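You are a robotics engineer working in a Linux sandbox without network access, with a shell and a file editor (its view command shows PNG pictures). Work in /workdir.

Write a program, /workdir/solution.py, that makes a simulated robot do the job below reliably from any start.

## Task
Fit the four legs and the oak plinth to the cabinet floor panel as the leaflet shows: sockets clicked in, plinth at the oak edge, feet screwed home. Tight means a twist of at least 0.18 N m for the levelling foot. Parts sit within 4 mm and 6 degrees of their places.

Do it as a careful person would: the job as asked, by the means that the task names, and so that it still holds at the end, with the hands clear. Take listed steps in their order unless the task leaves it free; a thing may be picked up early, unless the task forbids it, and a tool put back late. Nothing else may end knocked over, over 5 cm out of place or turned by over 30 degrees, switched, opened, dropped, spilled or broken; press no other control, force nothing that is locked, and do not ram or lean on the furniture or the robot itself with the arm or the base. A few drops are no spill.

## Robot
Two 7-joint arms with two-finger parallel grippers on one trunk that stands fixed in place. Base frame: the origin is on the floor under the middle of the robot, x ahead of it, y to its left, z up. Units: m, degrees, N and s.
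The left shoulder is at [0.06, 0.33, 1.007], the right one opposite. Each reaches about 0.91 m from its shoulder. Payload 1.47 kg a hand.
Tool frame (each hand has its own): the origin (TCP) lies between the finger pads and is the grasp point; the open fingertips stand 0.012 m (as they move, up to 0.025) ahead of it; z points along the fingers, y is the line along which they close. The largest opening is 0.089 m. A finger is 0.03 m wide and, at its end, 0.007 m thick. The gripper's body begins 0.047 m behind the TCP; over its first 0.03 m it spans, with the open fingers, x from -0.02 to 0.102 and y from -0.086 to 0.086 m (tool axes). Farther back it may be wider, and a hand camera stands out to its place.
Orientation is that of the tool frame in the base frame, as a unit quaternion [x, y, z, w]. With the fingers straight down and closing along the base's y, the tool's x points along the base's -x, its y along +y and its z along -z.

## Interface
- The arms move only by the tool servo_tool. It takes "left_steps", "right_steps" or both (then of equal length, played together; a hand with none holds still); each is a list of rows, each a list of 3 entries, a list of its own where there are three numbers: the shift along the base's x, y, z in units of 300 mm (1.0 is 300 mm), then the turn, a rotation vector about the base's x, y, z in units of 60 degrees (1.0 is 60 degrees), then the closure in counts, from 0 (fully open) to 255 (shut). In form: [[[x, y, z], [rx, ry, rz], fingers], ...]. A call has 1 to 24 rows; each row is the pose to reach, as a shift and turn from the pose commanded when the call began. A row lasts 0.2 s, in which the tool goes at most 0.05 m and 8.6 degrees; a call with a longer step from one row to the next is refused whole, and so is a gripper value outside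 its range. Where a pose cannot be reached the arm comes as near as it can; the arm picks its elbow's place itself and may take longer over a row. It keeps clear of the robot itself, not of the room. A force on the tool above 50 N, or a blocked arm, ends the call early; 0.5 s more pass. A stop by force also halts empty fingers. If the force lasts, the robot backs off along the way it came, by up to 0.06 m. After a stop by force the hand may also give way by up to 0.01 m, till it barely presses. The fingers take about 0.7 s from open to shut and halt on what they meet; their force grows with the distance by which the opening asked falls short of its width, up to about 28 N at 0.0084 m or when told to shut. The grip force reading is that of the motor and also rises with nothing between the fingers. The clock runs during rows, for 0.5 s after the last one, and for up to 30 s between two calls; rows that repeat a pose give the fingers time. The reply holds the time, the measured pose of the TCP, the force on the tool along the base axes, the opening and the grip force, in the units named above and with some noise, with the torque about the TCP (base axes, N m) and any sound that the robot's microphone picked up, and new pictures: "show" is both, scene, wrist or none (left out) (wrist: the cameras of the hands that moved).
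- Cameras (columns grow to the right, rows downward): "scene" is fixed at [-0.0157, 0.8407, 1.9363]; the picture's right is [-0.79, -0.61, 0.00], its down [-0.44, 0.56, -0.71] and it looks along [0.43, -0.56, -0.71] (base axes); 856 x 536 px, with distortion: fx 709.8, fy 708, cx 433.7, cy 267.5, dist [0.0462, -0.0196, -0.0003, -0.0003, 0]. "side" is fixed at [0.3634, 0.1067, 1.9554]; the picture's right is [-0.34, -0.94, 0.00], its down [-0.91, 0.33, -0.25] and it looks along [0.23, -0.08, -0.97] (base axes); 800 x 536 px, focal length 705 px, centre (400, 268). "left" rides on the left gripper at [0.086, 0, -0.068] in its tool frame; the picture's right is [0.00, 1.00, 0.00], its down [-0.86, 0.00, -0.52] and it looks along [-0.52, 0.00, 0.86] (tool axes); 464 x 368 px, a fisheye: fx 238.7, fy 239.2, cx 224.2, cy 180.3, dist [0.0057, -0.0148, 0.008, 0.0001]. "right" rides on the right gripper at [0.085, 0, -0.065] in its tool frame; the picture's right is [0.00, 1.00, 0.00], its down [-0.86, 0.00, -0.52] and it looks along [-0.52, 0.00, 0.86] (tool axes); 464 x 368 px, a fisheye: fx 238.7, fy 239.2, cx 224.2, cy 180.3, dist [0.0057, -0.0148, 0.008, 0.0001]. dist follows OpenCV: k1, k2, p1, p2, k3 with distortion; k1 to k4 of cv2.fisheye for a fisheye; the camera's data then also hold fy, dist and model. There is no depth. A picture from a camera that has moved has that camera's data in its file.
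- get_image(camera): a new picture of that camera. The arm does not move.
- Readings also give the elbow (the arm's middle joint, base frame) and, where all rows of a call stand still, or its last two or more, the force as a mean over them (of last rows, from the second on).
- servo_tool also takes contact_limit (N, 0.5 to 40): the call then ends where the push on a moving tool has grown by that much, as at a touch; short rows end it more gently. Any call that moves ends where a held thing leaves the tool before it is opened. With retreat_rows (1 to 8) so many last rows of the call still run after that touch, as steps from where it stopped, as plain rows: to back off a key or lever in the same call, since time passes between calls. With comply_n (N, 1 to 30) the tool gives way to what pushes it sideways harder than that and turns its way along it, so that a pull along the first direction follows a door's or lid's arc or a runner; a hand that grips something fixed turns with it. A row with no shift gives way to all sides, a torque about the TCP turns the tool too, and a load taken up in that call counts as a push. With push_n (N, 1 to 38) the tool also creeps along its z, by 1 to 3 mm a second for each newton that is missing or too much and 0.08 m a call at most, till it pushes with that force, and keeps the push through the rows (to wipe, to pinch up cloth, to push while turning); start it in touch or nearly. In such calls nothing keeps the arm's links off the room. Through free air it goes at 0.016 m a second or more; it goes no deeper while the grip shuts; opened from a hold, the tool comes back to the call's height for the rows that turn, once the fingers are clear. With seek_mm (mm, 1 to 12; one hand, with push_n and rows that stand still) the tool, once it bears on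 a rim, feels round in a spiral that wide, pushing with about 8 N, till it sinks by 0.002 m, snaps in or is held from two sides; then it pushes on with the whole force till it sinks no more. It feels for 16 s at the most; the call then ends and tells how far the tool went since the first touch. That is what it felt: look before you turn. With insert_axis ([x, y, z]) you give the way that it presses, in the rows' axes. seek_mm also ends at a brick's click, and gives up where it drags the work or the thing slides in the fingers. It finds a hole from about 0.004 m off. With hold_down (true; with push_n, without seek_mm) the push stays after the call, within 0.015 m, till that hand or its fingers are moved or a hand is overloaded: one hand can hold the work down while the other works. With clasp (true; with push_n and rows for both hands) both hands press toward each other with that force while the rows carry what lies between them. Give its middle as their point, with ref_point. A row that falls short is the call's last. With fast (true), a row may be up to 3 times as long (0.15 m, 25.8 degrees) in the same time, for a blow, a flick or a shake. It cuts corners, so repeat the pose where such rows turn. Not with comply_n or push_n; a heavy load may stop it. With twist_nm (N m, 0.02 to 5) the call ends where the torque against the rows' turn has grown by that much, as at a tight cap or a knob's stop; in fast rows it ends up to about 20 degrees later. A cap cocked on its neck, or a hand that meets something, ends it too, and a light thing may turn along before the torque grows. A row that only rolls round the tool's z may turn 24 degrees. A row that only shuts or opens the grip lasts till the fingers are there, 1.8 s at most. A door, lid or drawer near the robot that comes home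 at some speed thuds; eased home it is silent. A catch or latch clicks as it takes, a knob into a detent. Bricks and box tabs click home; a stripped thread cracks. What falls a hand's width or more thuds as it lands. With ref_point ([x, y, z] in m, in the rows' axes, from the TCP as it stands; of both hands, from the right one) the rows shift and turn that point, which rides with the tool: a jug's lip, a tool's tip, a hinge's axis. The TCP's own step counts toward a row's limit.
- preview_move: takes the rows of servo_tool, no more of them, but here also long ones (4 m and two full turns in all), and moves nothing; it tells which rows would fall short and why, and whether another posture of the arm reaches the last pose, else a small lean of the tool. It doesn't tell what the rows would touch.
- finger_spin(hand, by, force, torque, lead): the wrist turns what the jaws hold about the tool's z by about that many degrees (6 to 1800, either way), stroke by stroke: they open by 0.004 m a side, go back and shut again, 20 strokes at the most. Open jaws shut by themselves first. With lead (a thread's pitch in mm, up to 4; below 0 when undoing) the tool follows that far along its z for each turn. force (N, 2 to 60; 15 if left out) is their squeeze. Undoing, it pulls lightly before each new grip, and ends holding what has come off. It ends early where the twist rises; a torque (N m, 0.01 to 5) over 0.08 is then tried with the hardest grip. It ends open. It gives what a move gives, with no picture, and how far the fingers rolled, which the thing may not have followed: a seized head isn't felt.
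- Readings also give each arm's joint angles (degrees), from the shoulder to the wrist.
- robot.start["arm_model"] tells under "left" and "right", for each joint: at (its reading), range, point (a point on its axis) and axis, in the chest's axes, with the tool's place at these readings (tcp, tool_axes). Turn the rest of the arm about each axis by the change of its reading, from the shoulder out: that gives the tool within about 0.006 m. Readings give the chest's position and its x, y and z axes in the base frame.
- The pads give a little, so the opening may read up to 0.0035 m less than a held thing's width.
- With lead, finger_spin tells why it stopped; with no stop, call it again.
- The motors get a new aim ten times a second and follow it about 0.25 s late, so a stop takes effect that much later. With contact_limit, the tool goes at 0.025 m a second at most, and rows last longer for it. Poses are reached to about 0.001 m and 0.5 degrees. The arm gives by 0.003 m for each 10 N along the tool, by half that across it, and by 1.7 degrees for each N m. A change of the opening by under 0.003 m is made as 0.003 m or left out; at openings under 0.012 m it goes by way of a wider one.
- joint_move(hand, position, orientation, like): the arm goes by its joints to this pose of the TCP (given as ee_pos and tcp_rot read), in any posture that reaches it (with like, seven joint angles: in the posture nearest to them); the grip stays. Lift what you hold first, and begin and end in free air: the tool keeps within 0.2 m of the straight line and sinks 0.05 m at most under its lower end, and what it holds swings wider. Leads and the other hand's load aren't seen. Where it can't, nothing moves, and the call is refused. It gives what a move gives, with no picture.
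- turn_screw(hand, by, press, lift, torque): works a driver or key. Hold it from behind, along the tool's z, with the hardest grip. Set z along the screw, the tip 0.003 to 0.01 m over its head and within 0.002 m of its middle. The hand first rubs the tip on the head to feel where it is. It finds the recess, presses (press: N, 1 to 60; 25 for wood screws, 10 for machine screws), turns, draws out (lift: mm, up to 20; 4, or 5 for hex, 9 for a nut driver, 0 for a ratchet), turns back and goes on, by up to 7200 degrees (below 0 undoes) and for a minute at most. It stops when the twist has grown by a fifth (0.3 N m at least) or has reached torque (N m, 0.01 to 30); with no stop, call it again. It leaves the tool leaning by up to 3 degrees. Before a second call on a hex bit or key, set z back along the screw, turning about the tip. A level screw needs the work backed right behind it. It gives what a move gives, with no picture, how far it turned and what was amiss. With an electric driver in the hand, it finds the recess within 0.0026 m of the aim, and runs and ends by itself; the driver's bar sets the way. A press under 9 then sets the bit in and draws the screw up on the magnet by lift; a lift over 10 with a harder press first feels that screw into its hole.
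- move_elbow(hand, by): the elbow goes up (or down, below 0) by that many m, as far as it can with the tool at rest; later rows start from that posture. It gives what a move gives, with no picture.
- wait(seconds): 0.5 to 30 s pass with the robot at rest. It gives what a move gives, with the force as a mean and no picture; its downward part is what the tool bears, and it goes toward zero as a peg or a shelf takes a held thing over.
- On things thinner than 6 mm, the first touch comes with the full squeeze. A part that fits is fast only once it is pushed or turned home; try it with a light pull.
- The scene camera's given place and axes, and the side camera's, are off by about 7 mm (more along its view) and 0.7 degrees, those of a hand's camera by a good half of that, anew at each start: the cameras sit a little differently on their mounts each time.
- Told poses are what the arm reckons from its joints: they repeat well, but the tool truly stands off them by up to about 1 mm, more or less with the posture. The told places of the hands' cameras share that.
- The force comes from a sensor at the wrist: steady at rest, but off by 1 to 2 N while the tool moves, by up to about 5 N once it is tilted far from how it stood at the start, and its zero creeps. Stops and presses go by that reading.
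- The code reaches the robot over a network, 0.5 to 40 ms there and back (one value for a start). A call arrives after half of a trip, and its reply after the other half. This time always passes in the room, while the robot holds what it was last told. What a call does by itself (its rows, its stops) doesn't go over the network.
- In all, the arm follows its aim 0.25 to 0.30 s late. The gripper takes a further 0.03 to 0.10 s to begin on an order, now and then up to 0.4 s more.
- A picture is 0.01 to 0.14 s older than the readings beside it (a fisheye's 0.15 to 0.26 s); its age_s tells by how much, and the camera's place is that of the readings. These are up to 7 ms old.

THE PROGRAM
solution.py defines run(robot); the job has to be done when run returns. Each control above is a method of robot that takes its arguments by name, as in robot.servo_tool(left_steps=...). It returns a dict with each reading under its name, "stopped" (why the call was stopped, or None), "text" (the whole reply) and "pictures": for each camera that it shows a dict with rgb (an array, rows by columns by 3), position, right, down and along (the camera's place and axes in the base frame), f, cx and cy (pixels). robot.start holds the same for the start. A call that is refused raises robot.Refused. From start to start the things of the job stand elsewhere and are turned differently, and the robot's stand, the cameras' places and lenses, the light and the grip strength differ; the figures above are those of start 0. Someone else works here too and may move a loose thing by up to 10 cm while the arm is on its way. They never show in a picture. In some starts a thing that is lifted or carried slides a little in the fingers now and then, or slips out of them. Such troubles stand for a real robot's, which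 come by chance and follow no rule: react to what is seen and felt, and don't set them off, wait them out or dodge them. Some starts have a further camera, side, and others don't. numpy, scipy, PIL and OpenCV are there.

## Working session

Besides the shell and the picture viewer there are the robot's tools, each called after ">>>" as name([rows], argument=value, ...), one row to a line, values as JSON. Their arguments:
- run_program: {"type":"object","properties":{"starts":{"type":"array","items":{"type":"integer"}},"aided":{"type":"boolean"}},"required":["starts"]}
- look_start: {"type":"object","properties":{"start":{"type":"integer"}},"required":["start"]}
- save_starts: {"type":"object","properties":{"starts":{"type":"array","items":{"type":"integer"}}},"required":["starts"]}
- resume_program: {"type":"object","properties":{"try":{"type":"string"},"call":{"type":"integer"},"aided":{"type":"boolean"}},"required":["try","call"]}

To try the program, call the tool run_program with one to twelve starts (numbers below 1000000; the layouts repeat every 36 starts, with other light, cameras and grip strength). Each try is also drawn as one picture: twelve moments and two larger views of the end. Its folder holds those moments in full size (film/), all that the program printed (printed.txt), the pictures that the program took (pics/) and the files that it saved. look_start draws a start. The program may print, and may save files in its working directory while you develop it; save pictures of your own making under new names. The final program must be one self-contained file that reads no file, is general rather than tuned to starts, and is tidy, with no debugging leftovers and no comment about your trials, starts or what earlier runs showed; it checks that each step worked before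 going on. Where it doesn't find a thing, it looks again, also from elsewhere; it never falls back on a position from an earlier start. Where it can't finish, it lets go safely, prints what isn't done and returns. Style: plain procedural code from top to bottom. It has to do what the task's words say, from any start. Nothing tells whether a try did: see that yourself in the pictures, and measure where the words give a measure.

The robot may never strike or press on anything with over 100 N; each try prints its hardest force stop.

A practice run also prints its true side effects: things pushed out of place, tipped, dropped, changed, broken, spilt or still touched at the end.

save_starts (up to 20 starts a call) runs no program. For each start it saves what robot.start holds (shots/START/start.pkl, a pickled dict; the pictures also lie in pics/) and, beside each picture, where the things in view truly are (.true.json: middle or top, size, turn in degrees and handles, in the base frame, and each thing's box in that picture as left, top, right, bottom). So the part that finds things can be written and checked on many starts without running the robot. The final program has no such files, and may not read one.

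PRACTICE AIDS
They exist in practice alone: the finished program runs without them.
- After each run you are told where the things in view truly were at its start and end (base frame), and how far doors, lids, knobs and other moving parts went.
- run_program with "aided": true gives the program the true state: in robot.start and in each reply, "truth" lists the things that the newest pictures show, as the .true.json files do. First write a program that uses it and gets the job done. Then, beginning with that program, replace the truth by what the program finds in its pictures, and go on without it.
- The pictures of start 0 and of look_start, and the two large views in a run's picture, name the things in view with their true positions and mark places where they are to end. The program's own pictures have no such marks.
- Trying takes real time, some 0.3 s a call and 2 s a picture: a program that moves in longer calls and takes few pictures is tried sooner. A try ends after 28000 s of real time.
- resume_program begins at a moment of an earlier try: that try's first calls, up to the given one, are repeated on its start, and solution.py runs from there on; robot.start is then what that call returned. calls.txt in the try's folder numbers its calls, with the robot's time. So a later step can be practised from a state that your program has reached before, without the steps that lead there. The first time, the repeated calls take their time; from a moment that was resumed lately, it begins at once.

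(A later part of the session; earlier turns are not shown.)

```bash
cd /workdir && cat build.sh && wc -l dev/*.py solution.py && cat dev/p0_dev.py dev/p1_geometry.py
```

```text
#!/bin/bash
# build.sh [resume state file]
cd /workdir
{ cat dev/p1_geometry.py; python3 -c "import sys; print('RESUME =', repr(open(sys.argv[1],'rb').read()) if sys.argv[1] else None)" "$1"; cat dev/p0_dev.py dev/p2_motion.py dev/p3a_pictures.py dev/p3b_looking.py dev/p4_steps.py; } > solution.py
python3 -m py_compile solution.py
    66 dev/base0.py
    62 dev/p0_dev.py
   204 dev/p1_geometry.py
   154 dev/p2_motion.py
    88 dev/p3_collect.py
    71 dev/p3_truth.py
   292 dev/p3a_pictures.py
   129 dev/p3b_looking.py
   384 dev/p4_steps.py
    12 dev/patch.py
  1226 solution.py
  2688 total
import pickle, time, os, sys
np.set_printoptions(precision=4, suppress=True, linewidth=220)
DEV = {"n": 0, "calls": 0, "log": open("log.txt", "w"), "truth": []}
NAMES = {"leg socket": "socket", "leg tube": "tube", "levelling foot": "foot", "oak plinth": "plinth", "cabinet floor panel": "panel"}
HALF = {"socket": 0.020, "tube": 0.0465, "foot": 0.017, "panel": -0.009, "plinth": 0.04}


def log(*a):
    print(*a, file=DEV["log"], flush=True)


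def trace(rows, options):
    r = state["last"]
    DEV["calls"] += 1
    extra = [l[:90] for l in r["text"].split("\n") if not l.startswith(("time", "left_", "right_", "chest", "left joints allow", "right joints allow", "truth", "stopped"))]
    options = " ".join("%s=%s" % (k[:4], v) for k, v in options.items() if k != "insert_axis") if isinstance(options, dict) else options
    for h in rows:
        log("  #%d t=%.1f %s n=%d" % (DEV["calls"], r["time"], h[0].upper(), len(rows[h])), "[%.4f %.4f %.4f %.1f %.1f]" % tuple(here(h)), "F", r[h + "_wrist_force"], "Tz", r[h + "_ft_torque"][2], "w", r[h + "_grip_width"], "g", r[h + "_grip_force"], options or "", "STOP " + r["stopped"].replace("stopped in ", "").replace("the force on the tool changed by as much as was asked", "touch").split("; the commanded")[0] if r["stopped"] else "", extra or "", "q", " ".join("%.0f" % a for a in r[h + "_joint angles"]))


def true_thing(t):
    kind = NAMES.get(t["name"], t["name"])
    axes = turn_about(UP, t["yaw"] + 90 if kind == "plinth" else wrap(2 * (t["yaw"] + 90)) / 2 if kind == "panel" else 0)
    return dict(thing(kind, np.array(t["centre"]) - UP * HALF.get(kind, 0) - (0.028 * axes[:, 0] if kind == "plinth" else 0), axes), tilt=t["tilt"])


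def keep(view, reply):
    DEV["calls"] += 2
    DEV["n"] += 1
    hand, tag = view["hand"], sys._getframe(2).f_code.co_name
    tag = {"look_over_table": "survey", "look_round_panel": "cal", "look_for_part": "part"}.get(tag, tag)
    pic = dict(view, tcp=state["last"][hand + "_ee_pos"], quat=state["last"][hand + "_tcp_rot"], width=view["opening"], truth=reply.get("truth") or [], tag=tag, world={k: state.get(k) for k in ("panel", "loose", "fitted", "held", "table", "mount", "white")})
    pickle.dump(pic, open("v_%03d_%s_%s.pkl" % (DEV["n"], hand[0], tag), "wb"))
    log("  #%d picture %d %s %s" % (DEV["calls"], DEV["n"], hand, tag))
    now = [true_thing(t) for t in pic["truth"]]
    DEV["truth"] = now + (DEV["truth"] if tag in ("survey", "cal") else [])
    for t in now:
        if t["tilt"] > 5 and t["kind"] in HALF:
            log("TILTED", t["kind"], t["place"], t["tilt"])
    if view["load"]:
        for t in now:
            if t["kind"] == view["load"]["kind"] and np.linalg.norm(t["place"] - view["load"]["place"]) < 0.04:
                log("INHAND", t["kind"], np.round(1000 * (t["place"] - view["load"]["place"]), 1), t["tilt"])


def report(what, item, good, share):
    c = [t for t in DEV["truth"] if t["kind"] == item["kind"]]
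    t = min(c, key=lambda t: np.linalg.norm(t["place"] - item["place"])) if c else None
    log("SEEN", what, item["kind"], item["place"], "%.1f" % heading(item["axes"][:, 0]), good, "%.2f" % share, *(["err", np.round(1000 * (item["place"] - t["place"]), 1), "%.1f" % wrap(heading(item["axes"][:, 0]) - heading(t["axes"][:, 0]))] if t else []))


def checkpoint(tag):
    log("CHECKPOINT", tag, DEV["calls"])
    pickle.dump({k: v for k, v in state.items() if k not in ("robot", "last", "hand points")}, open("state_%s_%d.pkl" % (tag, DEV["calls"]), "wb"))


def resumed():
    if RESUME:
        state.update(pickle.loads(RESUME))
    return bool(RESUME)


"""Fit sockets, tubes, plinth and levelling feet to the cabinet floor panel, in the leaflet's order."""
from itertools import combinations, permutations

import cv2
import numpy as np
from scipy import ndimage
from scipy.optimize import least_squares
from scipy.spatial.transform import Rotation

UP = np.array([0.0, 0.0, 1.0])
HANDS = ("left", "right")
SIDE = {"left": 1, "right": -1}
OTHER = {"left": "right", "right": "left"}

# The parts, in metres. Round ones are stacks of (radius, bottom, top) along their own axis.
SHAPES = {
    "socket": [(0.007, 0.0, 0.012), (0.0267, 0.012, 0.0165), (0.0205, 0.0165, 0.040)],
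    "tube": [(0.0137, 0.0, 0.0015), (0.015, 0.0015, 0.076), (0.012, 0.076, 0.089), (0.0098, 0.089, 0.093)],
    "foot": [(0.0175, 0.0, 0.022), (0.0265, 0.022, 0.034)],
}
GRIP_WIDTH = {"socket": 0.041, "tube": 0.030, "foot": 0.053, "plinth": 0.016}
GRIP_HEIGHT = {"socket": 0.047, "tube": 0.072, "foot": 0.038, "plinth": 0.062}
SEAT = {"socket": -0.012, "tube": 0.006, "foot": 0.093}
FOOT_HOME = 0.085
LEAD_IN = {"socket": 0.012, "tube": 0.022, "foot": 0.006, "plinth": 0.059}
RISE = {"socket": 0.075, "tube": 0.070, "foot": 0.060, "plinth": 0.090}
LOOK_FROM = {"socket": 0.030, "tube": 0.055, "foot": 0.030, "plinth": 0.055}
WANTED = {"socket": 4, "tube": 4, "plinth": 1, "foot": 4}
ENOUGH_TWIST = 0.33
TRAVEL_HEIGHT = 0.22
TRAY_HEIGHT = 0.018
STAND_HEIGHT = 0.008

# The panel's frame: origin on its top face, x away from the oak edge.
PANEL_HALF = np.array([0.122, 0.150])
PANEL_THICK = 0.018
OAK_EDGE = 0.018
HOLES = np.array([[-0.060, 0.095, 0.0], [-0.060, -0.095, 0.0], [0.064, 0.095, 0.0], [0.064, -0.095, 0.0]])
HOLE_RADIUS = 0.0073
WORK_PLACE = np.array([0.63, -0.015])  # with the panel here, both hands reach every leg

# The plinth's frame: origin in the middle of the board's lower edge, x towards the rings.
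BOARD_HALF = np.array([0.008, 0.150, 0.040])
RING_AHEAD = 0.041
RING_HEIGHTS = (0.040, 0.051)
RING_RADII = (0.016, 0.0205)

state = {}


class Trouble(Exception):
    """A step did not work; the message says what was seen or felt."""


# ---------------------------------------------------------------- geometry

def unit(v):
    return v / (np.linalg.norm(v, axis=-1, keepdims=True) + 1e-12)


def turn_about(axis, degrees):
    return Rotation.from_rotvec(np.asarray(axis, float) * degrees, degrees=True).as_matrix()


def heading(v):
    return np.degrees(np.arctan2(v[1], v[0]))


def wrap(degrees):
    return (degrees + 180.0) % 360.0 - 180.0


def stance_at(point, azimuth, tilt=0.0):
    """A stance is a hand's pose: x, y, z of the TCP, the side its camera is on, and its lean to that side."""
    return np.array([*point, azimuth, tilt], float)


def axes_of(stance):
    (ca, ct), (sa, st) = np.cos(np.radians(stance[3:])), np.sin(np.radians(stance[3:]))
    return np.array([[ct * ca, sa, st * ca], [ct * sa, -ca, st * sa], [st, 0.0, -ct]])


def shifted(stance, shift):
    return stance + [*shift, 0.0, 0.0]


def raised(stance, height):
    return shifted(stance, UP * height)


def thing(kind, place, axes=None):
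    return {"kind": kind, "place": np.array(place, float), "axes": np.eye(3) if axes is None else axes}


def to_world(item, points):
    return np.asarray(points, float) @ item["axes"].T + item["place"]


def to_local(item, points):
    return (np.asarray(points, float) - item["place"]) @ item["axes"]


def shoulder(hand):
    return np.array(state["robot"].start["arm_model"][hand]["point"][0]) + state["last"]["chest position"]


def bearing(hand, point):
    return heading(point - shoulder(hand))


def wrist_point(hand, stance):
    """Where the wrist is, from the shoulder."""
    along = axes_of(stance)[:, 2]
    flange = stance[:3] - 0.247 * along - shoulder(hand)
    forearm = unit(unit(flange) - 0.45 * UP)
    return flange - 0.076 * unit(forearm - (forearm @ along) * along)


def spare_reach(hand, stance):
    return 0.648 - np.linalg.norm(wrist_point(hand, stance))


def wrist_bend(hand, stance):
    """About how far the tool points below the line of the forearm; the wrist may flip where this is nought."""
    wrist, along = wrist_point(hand, stance), axes_of(stance)[:, 2]
    span = np.linalg.norm(wrist)
    sag = np.arccos(np.clip((span ** 2 + 0.351 ** 2 - 0.298 ** 2) / (2 * span * 0.351), -1, 1)) - np.arcsin(wrist[2] / span)
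    return 77.2 - np.degrees(sag + np.arctan2(along @ unit(wrist * [1, 1, 0]), -along[2]))


def hand_boxes(opening):
    """The hand as boxes in the tool frame: rows of x0, x1, y0, y1, z0, z1."""
    half = opening / 2
    tip = -0.030 + np.sqrt(0.055 ** 2 - (half - 0.009) ** 2)
    finger = [(-0.016, 0.016, half, half + 0.008, tip - 0.020, tip),
              (-0.016, 0.016, half, half + 0.014, tip - 0.040, tip - 0.020),
              (-0.016, 0.016, half, half + 0.024, tip - 0.054, tip - 0.040),
              (-0.018, 0.018, half, half + 0.034, tip - 0.070, tip - 0.054),
              (-0.018, 0.018, half, half + 0.042, -0.100, tip - 0.070)]
    body = [(-0.022, 0.022, -0.053, 0.053, -0.075, -0.047), (-0.030, 0.030, -0.053, 0.053, -0.110, -0.075),
            (-0.040, 0.040, -0.056, 0.056, -0.290, -0.110), (-0.056, -0.033, -0.023, 0.023, -0.122, -0.078),
            (0.070, 0.102, -0.016, 0.016, -0.100, -0.053), (0.040, 0.082, -0.006, 0.006, -0.150, -0.095)]
    mirrored = [(a, b, -d, -c, e, f) for a, b, c, d, e, f in finger]
    return np.array(finger + mirrored + body)


def hand_points(opening):
    key = round(float(opening), 3)
    if key not in state["hand points"]:
        clouds = []
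        for box in hand_boxes(key):
            lines = [np.linspace(a, b, int(np.ceil((b - a) / 0.012)) + 1) for a, b in box.reshape(3, 2)]
            grid = np.stack(np.meshgrid(*lines, indexing="ij"), -1).reshape(-1, 3)
            clouds.append(grid[((grid == box[0::2]) | (grid == box[1::2])).any(1)])
        state["hand points"][key] = np.vstack(clouds)
    return state["hand points"][key]


def outside(excess):
    """Signed distance to a solid, from how far the points exceed each of its half sizes."""
    return np.linalg.norm(np.maximum(excess, 0), axis=-1) + np.minimum(excess.max(-1), 0)


def distance_to(item, points):
    local = to_local(item, points)
    if item["kind"] in SHAPES:
        radial = np.hypot(local[:, 0], local[:, 1])
        return np.min([outside(np.column_stack([radial - r, np.abs(local[:, 2] - (a + b) / 2) - (b - a) / 2]))
                       for r, a, b in SHAPES[item["kind"]]], axis=0)
    if item["kind"] == "panel":
        return outside(np.abs(local + UP * PANEL_THICK / 2) - [*PANEL_HALF, PANEL_THICK / 2])
    if item["kind"] == "plinth":
        board = outside(np.abs(local - UP * BOARD_HALF[2]) - BOARD_HALF)
        local[:, 1] = np.abs(local[:, 1])
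        ring = outside(np.abs(local - [0.034, HOLES[0, 1], np.mean(RING_HEIGHTS)]) - [0.028, 0.021, 0.006])
        return np.minimum(board, ring)
    return outside(np.abs(local) - item["half"])


def top_of(item):
    return item["place"][2] + {"socket": 0.05, "tube": 0.10, "foot": 0.05, "plinth": 0.09}.get(item["kind"], 0.02)


def clearance(stance, opening, obstacles):
    """The least distance, up to 0.03 m, of a hand from the table and the obstacles."""
    points = hand_points(opening) @ axes_of(stance).T + stance[:3]
    least = min(0.03, points[:, 2].min() - state["table"] + 0.012)
    for item in obstacles:
        near = points[points[:, 2] < top_of(item) + 0.03]
        if item["kind"] in SHAPES:
            near = near[np.abs(near[:, :2] - item["place"][:2]).max(1) < 0.13]
        if len(near):
            least = min(least, distance_to(item, near).min() + (0.0 if item["kind"] in WANTED else 0.012))
    return least


def hands_gap(stance_a, opening_a, stance_b, opening_b):
    points = (hand_points(opening_a) @ axes_of(stance_a).T + stance_a[:3] - stance_b[:3]) @ axes_of(stance_b)
    points = points[np.linalg.norm(points, axis=1) < 0.25]
    boxes = hand_boxes(opening_b)
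    middle, half = (boxes[:, 1::2] + boxes[:, 0::2]) / 2, (boxes[:, 1::2] - boxes[:, 0::2]) / 2
    return outside(np.abs(points[:, None] - middle) - half).min()
```

```bash
cd /workdir && cat dev/p2_motion.py dev/p3b_looking.py
```

```text
# ---------------------------------------------------------------- moving

def reading(hand, name):
    return np.array(state["last"][f"{hand}_{name}"])


def pose(hand):
    return reading(hand, "ee_pos"), Rotation.from_quat(reading(hand, "tcp_rot")).as_matrix()


def here(hand):
    position, axes = pose(hand)
    ahead = bearing(hand, position)
    azimuth = ahead + wrap(heading(axes[:, 1]) + 90.0 - ahead)
    lean = axes[:, 2] @ turn_about(UP, azimuth)[:, 0]
    return stance_at(position, azimuth, np.degrees(np.arctan2(lean, -axes[2, 2])))


def rows_for(hand, stances):
    position, axes = pose(hand)
    return [[((s[:3] - position) / 0.3).tolist(),
             (Rotation.from_matrix(axes_of(s) @ axes.T).as_rotvec(degrees=True) / 60.0).tolist(),
             state["fingers"][hand]] for s in stances]


def still_rows(hand, count):
    return [[[0.0] * 3, [0.0] * 3, state["fingers"][hand]]] * count


def play(rows, **options):
    """Run rows, given by hand; returns why they stopped, or None."""
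    state["last"] = state["robot"].servo_tool(**{f"{hand}_steps": r for hand, r in rows.items()}, **options)
    trace(rows, options)  # DEV
    state["snapped"] |= "snap" in state["last"]["text"].partition("heard")[2]
    for hand, part in state["held"].items():
        if part and reading(hand, "grip_width") < GRIP_WIDTH[part["kind"]] - 0.007:
            state["held"][hand] = None
            raise Trouble(f"the {part['kind']} slipped out of the {hand} hand")
    return state["last"]["stopped"]


def path(start, goals, step):
    stances = []
    for goal in goals:
        change = goal - start
        if np.abs(change * [1000, 1000, 1000, 1, 1]).max() < 3 and goal is not goals[-1]:
            continue
        count = int(np.ceil(max(np.linalg.norm(change[:3]) / step, np.hypot(*change[3:]) / 8.0, 1.0)))
        stances += [start + change * k / count for k in range(1, count + 1)] + [goal]
        start = goal
    return stances[:-1]


def move(hand, *goals, step=0.045, opening=None):
    """Go through free air by way of the goals."""
    if opening is not None:
        state["fingers"][hand] = closure(opening)
    stances = path(here(hand), goals, step)
    for k in range(0, len(stances), 23):
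        stopped = play({hand: rows_for(hand, stances[k:k + 23])})
        error = here(hand) - stances[k:k + 23][-1]
        if stopped or np.linalg.norm(error[:3]) > 0.015 or np.hypot(wrap(error[3]), error[4]) > 4.0:
            raise Trouble(f"the {hand} hand did not get through: {stopped or 'out of reach'}")


def settle(hand, goal):
    """Take out what is left of a move's error."""
    for _ in range(2):
        if np.linalg.norm(here(hand)[:3] - goal[:3]) > 0.0008:
            play({hand: rows_for(hand, path(here(hand), [goal], 0.01) + [goal])})


def feel(hand, goal, limit=5.0):
    """Go slowly to the goal, or till the hand touches something; returns how far it is from the goal."""
    play({hand: rows_for(hand, path(here(hand), [goal], 0.01)[:24])}, contact_limit=limit)
    return np.linalg.norm(here(hand)[:3] - goal[:3])


def press(hand, force, rows, **options):
    """Push down. The arm yields outwards under a load, so the push is aimed a little inwards."""
    inward = unit((shoulder(hand) - here(hand)[:3]) * [1, 1, 0])
    axis = -UP if "seek_mm" in options else unit(0.3 * inward - UP)
    play({hand: still_rows(hand, rows)}, push_n=force, insert_axis=axis.tolist(), **options)


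def closure(opening):
    return int(np.clip(round((0.0888 - opening) / 0.00035), 0, 255))


def set_fingers(hand, opening):
    state["fingers"][hand] = closure(opening)
    play({hand: still_rows(hand, 1)})
    return reading(hand, "grip_width")


def within_reach(hand, stance):
    """The stance, drawn in towards the shoulder as far as need be."""
    inward = unit((shoulder(hand) - stance[:3]) * [1, 1, 0])
    for _ in range(40):
        if spare_reach(hand, stance) > 0.008:
            break
        stance = shifted(stance, 0.005 * inward)
    return stance


def aloft(hand, stance):
    return within_reach(hand, raised(stance, max(0.0, state["table"] + TRAVEL_HEIGHT - stance[2])))


def parking(hand):
    place = shoulder(hand) + [0.52, 0.10 * SIDE[hand], 0.0]
    return stance_at(place, bearing(hand, place))


def lift_elbow(hand):
    """Bring the elbow back on top if it has swung aside, so that the shoulder stays in the middle of its range."""
    aside = np.cross(unit(wrist_point(hand, here(hand)) * [1, 1, 0]), UP) @ (reading(hand, "elbow") - shoulder(hand))
    if abs(aside) > 0.11:
        state["last"] = state["robot"].move_elbow(hand=hand, by=0.3)
        trace({hand: []}, "elbow %.2f" % aside)  # DEV


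def unfold(hand):
    """Go by the joints to the parking place, with the elbow up and the wrist in the middle of its range."""
    goal = parking(hand)
    state["last"] = state["robot"].joint_move(
        hand=hand, position=goal[:3].tolist(), orientation=Rotation.from_matrix(axes_of(goal)).as_quat().tolist(),
        like=[-goal[3], 10, 0, 95, 0, 85, 0])
    trace({hand: []}, "joint_move")  # DEV


def cross(hand, goal, opening=None):
    """Go over everything on the table to the goal."""
    try:
        move(hand, aloft(hand, here(hand)), aloft(hand, goal), goal, opening=opening)
    except Trouble:
        if "at its end" not in state["last"]["text"] or here(hand)[2] < state["table"] + TRAVEL_HEIGHT - 0.03:
            raise
        log("JOINT LIMIT")  # DEV
        unfold(hand)
        move(hand, aloft(hand, goal), goal)
    lift_elbow(hand)


def park(hand):
    if np.linalg.norm(here(hand)[:3] - parking(hand)[:3]) > 0.02:
        cross(hand, parking(hand))


def travel(hand, goal, opening=None):
    park(OTHER[hand])
    cross(hand, goal, opening)


# ---------------------------------------------------------------- looking

def load_of(hand):
    """The part in a hand, where it is now."""
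    part = state["held"][hand]
    if part:
        position, axes = pose(hand)
        return thing(part["kind"], position + axes @ part["in hand"]["place"], axes @ part["in hand"]["axes"])
    return None


def take_picture(hand):
    state["last"] = state["robot"].wait(seconds=0.5)
    reply = state["robot"].get_image(camera=hand)
    view = dict(reply["pictures"][hand], hand=hand, tool=pose(hand), opening=reading(hand, "grip_width"), load=load_of(hand))
    keep(view, reply)  # DEV
    return view


def look_for_panel(view):
    panel, good, share = refine(state["panel"], [view], state["loose"], (12.0, 6.0, 3.0, 2.0))
    report("panel", panel, good, share)  # DEV
    if good < 50 or share < 0.8:
        raise Trouble("the panel is not seen where it was")
    state["panel"] = panel


def look_for_part(hand, part):
    """Make sure that a loose part is still under the hand, and note just where."""
    others = [p for p in state["loose"] if p is not part] + fitted_parts()
    found, good, share = refine(part, [take_picture(hand)], others)
    report("part", found, good, share)  # DEV
    if good < 20 or share < 0.62 or np.linalg.norm(found["place"] - part["place"]) > 0.006:
        raise Trouble(f"the {part['kind']} is not seen where it was")
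    part.update(found)


def look_over_table(lookouts):
    """Pictures from both hands. A lookout is how far ahead and aside of the shoulder, how far swung and how far tilted."""
    views = []
    for hand in HANDS:
        park(OTHER[hand])
        for ahead, aside, swing, tilt in lookouts:
            place = shoulder(hand) + [ahead, aside * SIDE[hand], 0.0]
            cross(hand, stance_at(place, 0.5 * bearing(hand, place) + swing * SIDE[hand], tilt), 0.088)
            views.append(take_picture(hand))
    return views


def look_round_panel():
    """Pictures of the panel from several sides, with both hands."""
    views, middle = [], state["panel"]["place"]
    for hand in HANDS[::-1]:
        park(OTHER[hand])
        for swing, tilt, distance in ((-55, 46, 0.33), (0, 14, 0.30), (55, 46, 0.33)):
            stance = stance_at(middle, bearing(hand, middle) + swing * SIDE[hand], tilt)
            sight = np.array([0.086, 0.0, -0.068]) + distance * np.array([-0.52, 0.0, 0.86])
            cross(hand, within_reach(hand, shifted(stance, -axes_of(stance) @ sight)))
            views.append(take_picture(hand))
    return views


def set_up_cameras(views):
    """Find the table's height and put the cameras' colours and mounts right, with the panel as the gauge."""
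    state["white"] = {hand: whitest([v for v in views if v["hand"] == hand]) for hand in HANDS}
    state["mount"] = {hand: np.zeros(6) for hand in HANDS}
    panel = search_panel(views, shoulder("left")[2] - np.arange(0.19, 0.34, 0.02))
    state["panel"], good, share = refine(panel, views, [], (10.0, 6.0, 4.0, 3.0), height=True)
    report("first", state["panel"], good, share)  # DEV
    if good < 100:
        return False
    views += look_round_panel()
    return fit_mounts(views) > 0.85


def find_panel(views):
    guesses = (state["panel"], search_panel(views, [state["panel"]["place"][2]]))
    panel, good, share = max((refine(g, views, [], (10.0, 6.0, 3.0, 2.0)) for g in guesses), key=lambda fit: fit[1])
    report("panel", panel, good, share)  # DEV
    if good > 100 and share > 0.7:
        state["panel"] = panel
    return state["panel"] is panel


def find_parts(views):
    """Note the loose parts that the pictures show; returns whether they are all there."""
    loose = []
    for kind in ("plinth", "socket", "foot", "tube"):
        missing, known = WANTED[kind] - count(kind), fitted_parts() + loose
        if not missing:
            continue
        hidden = known + [state["panel"]]
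        guesses = search_plinth(views, hidden) if kind == "plinth" else search_round(views, kind, hidden)
        rivals = [] if kind == "plinth" else guesses[:missing]
        fits = [refine(guess, views, known + [g for g in rivals if g is not guess]) for guess in guesses]
        for part, good, share in sorted(fits, key=lambda fit: -fit[2]):
            report("loose", part, good, share)  # DEV
            apart = all(np.linalg.norm((p["place"] - part["place"])[:2]) > 0.028 for p in loose)
            if good >= 40 and share > 0.55 and apart and sum(p["kind"] == kind for p in loose) < missing:
                loose.append(part)
    state["loose"] = loose
    return len(loose) + len(fitted_parts()) == sum(WANTED.values())


def note_fixtures():
    """The sockets' tray and the plinth's stand lie under those parts as they are first seen."""
    sockets = np.array([p["place"] for p in state["loose"] if p["kind"] == "socket"])
    if len(sockets) == WANTED["socket"]:
        tray = thing("tray", [*sockets.mean(0)[:2], state["table"]])
        state["fixtures"].setdefault("tray", dict(tray, half=[*(np.ptp(sockets[:, :2], axis=0) / 2 + 0.037), TRAY_HEIGHT]))
    for plinth in [p for p in state["loose"] if p["kind"] == "plinth"]:
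        state["fixtures"].setdefault("stand", dict(plinth, kind="stand", half=[0.022, 0.125, 0.020]))


def survey():
    """Find the panel and the loose parts; what doesn't show is looked for from elsewhere."""
    views = []
    for lookouts in (((0.53, 0.06, 0, 33), (0.53, -0.20, 0, 22)), ((0.55, 0.17, -35, 30), (0.58, -0.08, 40, 33)),
                     ((0.52, -0.04, 0, 8), (0.60, -0.26, -25, 40))):
        views += look_over_table(lookouts)
        state["cameras set"] = state["cameras set"] or set_up_cameras(views)
        panel_seen = state["cameras set"] and find_panel(views)
        if panel_seen and find_parts(views):
            break
    if not panel_seen:
        raise Trouble("the panel is not to be seen")
    note_fixtures()
```

```bash
cd /workdir && cat dev/p4_steps.py
```

```text
# ---------------------------------------------------------------- what stands where

def count(kind):
    return sum(k == kind for k, _ in state["fitted"])


def panel_turn():
    return heading(state["panel"]["axes"][:, 0])


def seat_of(kind, leg, panel=None):
    """A part as it sits on the panel."""
    panel = panel or state["panel"]
    if kind == "plinth":
        return thing(kind, to_world(panel, [HOLES[0, 0] - RING_AHEAD, 0, 0]), panel["axes"])
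    height = FOOT_HOME if kind == "foot" and ("run down", leg) in state["fitted"] else SEAT[kind]
    return thing(kind, to_world(panel, HOLES[leg] + UP * height))


def fitted_parts(but_leg=None, panel=None):
    return [seat_of(kind, leg, panel) for kind, leg in state["fitted"]
            if kind in WANTED and (leg != but_leg or kind == "plinth")]


def obstacles(but_part=None, but_leg=None):
    loose = [p for p in state["loose"] if p is not but_part]
    return [state["panel"], *state["fixtures"].values(), *fitted_parts(but_leg), *loose]


def grip_point(part):
    return part["place"] + UP * GRIP_HEIGHT[part["kind"]]


def open_for(kind):
    return GRIP_WIDTH[kind] + 0.020


# ---------------------------------------------------------------- planning

def best_stance(hand, part, tilt, things):
    """The stance on a part, at this tilt, that is best for room and reach: its score, below 0 for none, and itself."""
    kind, point = part["kind"], grip_point(part)
    offsets = sorted(range(-110, 111, 10), key=abs)
    if kind == "plinth":
        offsets = [wrap(heading(part["axes"][:, 0]) - 90 * SIDE[OTHER[hand]] - bearing(hand, point))]
    best = (-1.0, None)
    for offset in offsets:
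        stance = stance_at(point, bearing(hand, point) + offset, tilt)
        spare = min(spare_reach(hand, stance), spare_reach(hand, raised(stance, RISE[kind])))
        if abs(offset) > 135 or spare < 0.004 or wrist_bend(hand, aloft(hand, stance)) < 10:
            continue
        bonus = 0.3 * min(spare, 0.02) + 1e-4 * min(wrist_bend(hand, stance), 15) - 2e-5 * abs(offset) - 1e-4 * tilt
        if 0.03 + bonus > best[0]:
            gap = min(clearance(raised(stance, h), open_for(kind), things) for h in (0.0, 0.03))
            score = min(gap, 0.015) + 0.015 + bonus
            if gap > 0.004 and score > best[0]:
                best = (score, stance)
    return best


def plan_carry(kind):
    """The part to take next, its leg, the hand and the stances at both ends; None where no part can be brought."""
    parts = [p for p in state["loose"] if p["kind"] == kind]
    legs = [leg for leg in range(WANTED[kind]) if (kind, leg) not in state["fitted"]]
    if not parts:
        raise Trouble(f"no loose {kind} is to be seen")
    plans = {(i, j): (-1.0,) for i in range(len(parts)) for j in range(len(legs))}
    for hand in HANDS:
        for tilt in (0, 15, 25, 32, 39, 46):
            grasps = [best_stance(hand, part, tilt, obstacles(but_part=part)) for part in parts]
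            places = [best_stance(hand, seat_of(kind, leg), tilt, obstacles(but_leg=leg)) for leg in legs]
            for i, j in plans:
                score = min(grasps[i][0], places[j][0])
                if score > plans[i, j][0]:
                    plans[i, j] = (score, parts[i], legs[j], hand, grasps[i][1], places[j][1])
    pairings = [list(zip(range(len(parts)), order)) for order in permutations(range(len(legs)), len(parts))]
    pairing = max(pairings, key=lambda pairs: sum(plans[pair][0] for pair in pairs))
    best = max((plans[pair] for pair in pairing), key=lambda plan: plan[0])
    return best[1:] if best[0] > 0 else None


def moved_panel(change, share=1.0):
    return displaced(state["panel"], share * np.asarray(change))


def plan_slide():
    """The shift and turn that take the panel nearest to the work place without its meeting anything."""
    wanted = np.array([*(WORK_PLACE - state["panel"]["place"][:2]), 0.0, -panel_turn()])
    corners = np.array([(1, 1), (1, -1), (-1, -1), (-1, 1), (1, 1)]) * PANEL_HALF
    rim = np.vstack([np.linspace([*a, -0.004], [*b, -0.004], 30) for a, b in zip(corners, corners[1:])])
    others = state["loose"] + list(state["fixtures"].values())

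    def room(change, share):
        return min([distance_to(item, to_world(moved_panel(change, share), rim)).min() for item in others] + [0.012])

    changes = [wanted * [x, y, 0, turn] for x in (1, 0.75, 0.5, 0) for y in (1, 0.66, 0.33, 0) for turn in (1, 0.5, 0)]
    for change in sorted(changes, key=lambda c: np.linalg.norm((wanted - c) * [1, 1, 0, 0.002])):
        if all(room(change, share) > room(change, 0.0) - 0.003 for share in (0.25, 0.5, 0.75, 1.0)):
            return change


def plan_turning(turner, leg, hold):
    """The stance in which a hand can twist a foot, clear of the other hand that holds its tube."""
    point, best = grip_point(seat_of("foot", leg)), (0.0, None)
    for tilt in (15, 22, 30, 38):
        for azimuth in range(-130, 131, 10):
            sweep = [stance_at(point, azimuth - a, tilt) for a in (0, 20, 40)]
            if min(spare_reach(turner, raised(s, 0.04)) for s in sweep) > 0.008:
                gap = min(min(hands_gap(s, 0.066, hold, 0.03), clearance(s, 0.066, obstacles(but_leg=leg)) + 0.01) for s in sweep)
                best = max(best, (gap + 2e-4 * (38 - tilt), sweep[0]), key=lambda b: b[0])
    if best[1] is None:
        raise Trouble("there is no room to twist a foot")
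    return best[1]


# ---------------------------------------------------------------- handling

def take(hand, part, grasp):
    kind = part["kind"]
    turn = heading(part["axes"][:, 0])
    travel(hand, raised(grasp, RISE[kind]), open_for(kind))
    move(hand, raised(grasp, LOOK_FROM[kind]))
    look_for_part(hand, part)
    grasp = stance_at(grip_point(part), grasp[3] + wrap(heading(part["axes"][:, 0]) - turn), grasp[4])
    if feel(hand, grasp) > 0.003:
        raise Trouble(f"the hand met something on its way down to the {kind}")
    settle(hand, grasp)
    look_for_part(hand, part)
    if abs(set_fingers(hand, 0.0) - GRIP_WIDTH[kind]) > 0.004:
        raise Trouble(f"the fingers did not close on the {kind}")
    position, axes = pose(hand)
    part["in hand"] = thing(kind, (grasp[:3] - UP * GRIP_HEIGHT[kind] - position) @ axes, axes.T @ part["axes"])
    part["taken at"] = grasp
    state["held"][hand] = part
    state["loose"] = [p for p in state["loose"] if p is not part]
    move(hand, raised(grasp, RISE[kind]), step=0.02)


def let_go(hand, kind):
    state["held"][hand] = None
    set_fingers(hand, open_for(kind))
    move(hand, within_reach(hand, raised(here(hand), RISE[kind])), step=0.025)


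def put_back(hand):
    """Stand the held part where it was taken from."""
    kind, place = state["held"][hand]["kind"], state["held"][hand]["taken at"]
    travel(hand, raised(place, RISE[kind]))
    move(hand, raised(place, 0.035))
    feel(hand, raised(place, -0.008), 4.0)
    press(hand, 8.0, 5)
    press(hand, 1.0, 4)
    let_go(hand, kind)


def bring(hand, kind, leg, place):
    """Carry the held part over its seat, as the panel is seen now; returns the stance in which it would sit."""
    behind = -0.003 * place[4] * turn_about(UP, place[3])[:, 0]
    travel(hand, aloft(hand, shifted(place, behind)))
    turn = panel_turn()
    look_for_panel(take_picture(hand))
    place = stance_at(grip_point(seat_of(kind, leg)), place[3] + panel_turn() - turn, place[4])
    over = raised(place, LEAD_IN[kind] + 0.020)
    move(hand, aloft(hand, place), raised(place, RISE[kind]), over, step=0.03)
    settle(hand, over)
    return place


def is_fast(hand):
    """Try the held part with a light pull."""
    start, slack = here(hand), reading(hand, "wrist_force")[2]
    feel(hand, raised(start, 0.004), 3.0)
    pull = slack - reading(hand, "wrist_force")[2]
    feel(hand, start, 10.0)
    return pull > 3.0


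def insert(hand, kind, place):
    state["snapped"] = False
    feel(hand, raised(place, -0.003), 4.0)
    for options in ({}, {"seek_mm": 6}):
        if here(hand)[2] > place[2] + 0.6 * LEAD_IN[kind]:
            press(hand, 9.0, 4, **options)
    if here(hand)[2] > place[2] + 0.6 * LEAD_IN[kind] + 0.002:
        raise Trouble(f"the {kind} did not go in")
    for force in (30.0, 38.0) if kind == "socket" else (10.0,):
        if not state["snapped"]:
            press(hand, force, 7 if kind == "socket" else 4)
    press(hand, 1.0, 4)
    log("inserted", kind, "off", here(hand) - place, state["snapped"])  # DEV
    if kind == "socket" and not (state["snapped"] or is_fast(hand)):
        raise Trouble("the socket did not click in")
    if kind != "socket" and not -0.004 < here(hand)[2] - place[2] < 0.006:
        raise Trouble(f"the {kind} does not sit at its height")


def slide_panel():
    """Slide the panel towards the work place by its two front legs, one in each hand; returns whether it went."""
    kind, change = "tube" if count("tube") == 4 else "socket", plan_slide()
    if np.linalg.norm(change * [1, 1, 0, 0.003]) < 0.012 or not {(kind, 0), (kind, 1)} <= set(state["fitted"]):
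        return False

    def stances(share):
        panel = moved_panel(change, share)
        height = 0.064 if kind == "tube" else GRIP_HEIGHT[kind] + SEAT[kind]
        return {hand: stance_at(to_world(panel, HOLES[leg] + UP * height), heading(panel["axes"][:, 0]) - 35 * SIDE[hand], 22)
                for leg, hand in enumerate(HANDS)}

    for hand in HANDS:
        move(hand, aloft(hand, here(hand)))
    for hand in sorted(HANDS, key=lambda h: np.linalg.norm(here(h)[:3] - state["panel"]["place"])):
        goal = stances(0.0)[hand]
        cross(hand, raised(goal, RISE[kind]), open_for(kind))
        if feel(hand, goal) > 0.004:
            raise Trouble(f"the {hand} hand met something on its way down to the leg")
    if any(abs(set_fingers(hand, 0.0) - GRIP_WIDTH[kind]) > 0.004 for hand in HANDS):
        raise Trouble("the fingers did not close on the leg")
    steps = [stances(0.5 - 0.5 * np.cos(np.pi * k / 14)) for k in range(1, 15)]
    play({hand: rows_for(hand, [s[hand] for s in steps]) for hand in HANDS})
    state["panel"] = moved_panel(change)
    for hand in HANDS:
        set_fingers(hand, open_for(kind))
    for hand in HANDS:
        move(hand, aloft(hand, here(hand)), step=0.03)
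    park("left")
    look_for_panel(take_picture("right"))
    return True


# ---------------------------------------------------------------- the steps

def fit_part(kind):
    if kind == "plinth":
        slide_panel()
    plan = plan_carry(kind) or (slide_panel() and plan_carry(kind))
    if not plan:
        raise Trouble(f"no {kind} can be brought to its place")
    part, leg, hand, grasp, place = plan
    log("PLAN", kind, leg, hand, grasp, place)  # DEV
    take(hand, part, grasp)
    insert(hand, kind, bring(hand, kind, leg, place))
    state["fitted"].append((kind, leg))
    let_go(hand, kind)


def run_down(leg):
    """Spin a foot down its thread with one hand, bearing on it so that the tube stays."""
    hand = HANDS[leg % 2]
    point = grip_point(seat_of("foot", leg))
    travel(hand, aloft(hand, stance_at(point, bearing(hand, point) + 60.0)), 0.067)
    look_for_panel(take_picture(hand))
    point = grip_point(seat_of("foot", leg)) - UP * 0.004
    start = stance_at(point, bearing(hand, point) + 120.0)
    move(hand, raised(start, 0.04))
    if feel(hand, start) > 0.003:
        raise Trouble("the hand met something on its way down to the foot")
    settle(hand, start)
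    turns = [[0, 0, -k * 23.5 / 60] for k in range(11)]
    rows = [[[0, 0, 0], turn, 255] for turn in turns[:1] + turns] + [[[0, 0, 0], turn, closure(0.067)] for turn in turns[::-1]]
    for _ in range(5):
        play({hand: rows}, push_n=12.0)
    move(hand, within_reach(hand, raised(here(hand), 0.05)), step=0.025)
    view = take_picture(hand)
    look_for_panel(view)
    foot, good, share = refine(thing("foot", to_world(state["panel"], HOLES[leg] + UP * FOOT_HOME)), [view], [], height=True)
    report("spun", foot, good, share)  # DEV
    if good < 20 or to_local(state["panel"], foot["place"])[2] > FOOT_HOME + 0.003:
        raise Trouble("the foot has not gone down its thread")
    state["fitted"].append(("run down", leg))


def twist(turner, start):
    """Turn a foot in small steps, stroke by stroke, till it bears enough of a twist; returns whether it does."""
    for _ in range(12):
        slack = reading(turner, "ft_torque")[2]
        if abs(set_fingers(turner, 0.0) - GRIP_WIDTH["foot"]) > 0.004:
            raise Trouble("the fingers did not close on the foot")
        most = 0.0
        for _ in range(7):
            if most < ENOUGH_TWIST:
                play({turner: [[[0, 0, 0], [0, 0, -6 / 60], 255]] * 2})
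                most = max(most, reading(turner, "ft_torque")[2] - slack)
        log("TWIST", most)  # DEV
        set_fingers(turner, 0.066)
        if most >= ENOUGH_TWIST:
            return True
        move(turner, start)
    return False


def tighten(leg):
    """Hold a tube from the side with one hand and screw its foot home with the other."""
    holder, turner = HANDS[leg % 2], HANDS[1 - leg % 2]
    point = to_world(state["panel"], HOLES[leg] + UP * 0.068)
    hold = stance_at(point, panel_turn() - SIDE[holder] * (120 if leg < 2 else 95), 88)
    along = axes_of(hold)[:, 2]
    hold = shifted(hold, -0.012 * along)
    start, back = plan_turning(turner, leg, hold), shifted(hold, -0.05 * along)
    if here(holder)[4] < 60:
        travel(holder, stance_at(back[:3] + UP * 0.12, back[3], 30), 0.044)
    move(holder, raised(back, 0.10))
    lift_elbow(holder)
    move(holder, raised(back, 0.03))
    if feel(holder, back) > 0.004 or feel(holder, hold) > 0.004:
        raise Trouble("the hand met something on its way to the tube")
    settle(holder, hold)
    if abs(set_fingers(holder, 0.0) - GRIP_WIDTH["tube"]) > 0.003:
        raise Trouble("the fingers did not close on the tube")
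    cross(turner, raised(start, 0.04), 0.066)
    if feel(turner, start) > 0.006:
        raise Trouble("the hand met something on its way down to the foot")
    settle(turner, start)
    if not twist(turner, start):
        raise Trouble("the foot does not get tight")
    state["fitted"].append(("tight", leg))
    move(turner, raised(here(turner), 0.04), step=0.02)
    park(turner)
    set_fingers(holder, 0.044)
    move(holder, back, raised(back, 0.10), step=0.02)
    if leg >= 2:
        move(holder, stance_at(back[:3] + UP * 0.12, back[3], 30))


def next_step():
    for kind, wanted in WANTED.items():
        if count(kind) < wanted:
            return fit_part(kind)
    if count("run down") < 4:
        return run_down([leg for leg in (1, 3, 2, 0) if ("run down", leg) not in state["fitted"]][0])
    return tighten([leg for leg in (0, 2, 1, 3) if ("tight", leg) not in state["fitted"]][0])


def back_off():
    """Get both hands out of the work, empty."""
    for hand in HANDS:
        if not state["held"][hand] and state["fingers"][hand] == 255:
            set_fingers(hand, reading(hand, "grip_width") + 0.014)
    for hand in sorted(HANDS, key=lambda h: here(h)[4]):
        stance = here(hand)
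        if stance[4] > 60:
            park(OTHER[hand])
            back = shifted(stance, -0.05 * axes_of(stance)[:, 2])
            move(hand, back, raised(back, 0.10), stance_at(back[:3] + UP * 0.12, back[3], 30), step=0.02)
        move(hand, aloft(hand, here(hand)), step=0.025)
    for hand in HANDS:
        if state["held"][hand]:
            put_back(hand)
        park(hand)


def run(robot):
    state.update({"robot": robot, "last": robot.start, "hand points": {}, "fingers": dict.fromkeys(HANDS, 0),
                  "held": dict.fromkeys(HANDS), "fitted": [], "loose": [], "fixtures": {}, "snapped": False,
                  "cameras set": False})
    state["table"] = shoulder("left")[2] - TRAVEL_HEIGHT - 0.03
    troubles, lost = 0, True
    if not resumed():  # DEV
      for hand in sorted(HANDS, key=lambda h: -SIDE[h] * reading(h, "ee_pos")[1]):
        unfold(hand)
    else:  # DEV
        lost = False  # DEV
    while count("tight") < 4 and troubles < 3:
        try:
            if lost:
                back_off()
                survey()
            checkpoint(len(state["fitted"]))  # DEV
            next_step()
            troubles, lost = 0, False
        except (Trouble, robot.Refused) as trouble:
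            print(f"{trouble}; looking again")
            log("TROUBLE", trouble)  # DEV
            troubles, lost = troubles + 1, True
        except Exception as error:  # DEV
            import traceback  # DEV
            log(traceback.format_exc())  # DEV
            print("ERROR", repr(error))  # DEV
            return  # DEV
    try:
        back_off()
    except (Trouble, robot.Refused) as trouble:
        print(trouble)
    undone = [f"{wanted - count(step)} x {step}" for step, wanted in {**WANTED, "tight": 4}.items() if count(step) < wanted]
    print("Not done: " + ", ".join(undone) if undone else "All four legs and the plinth are fitted.")
```

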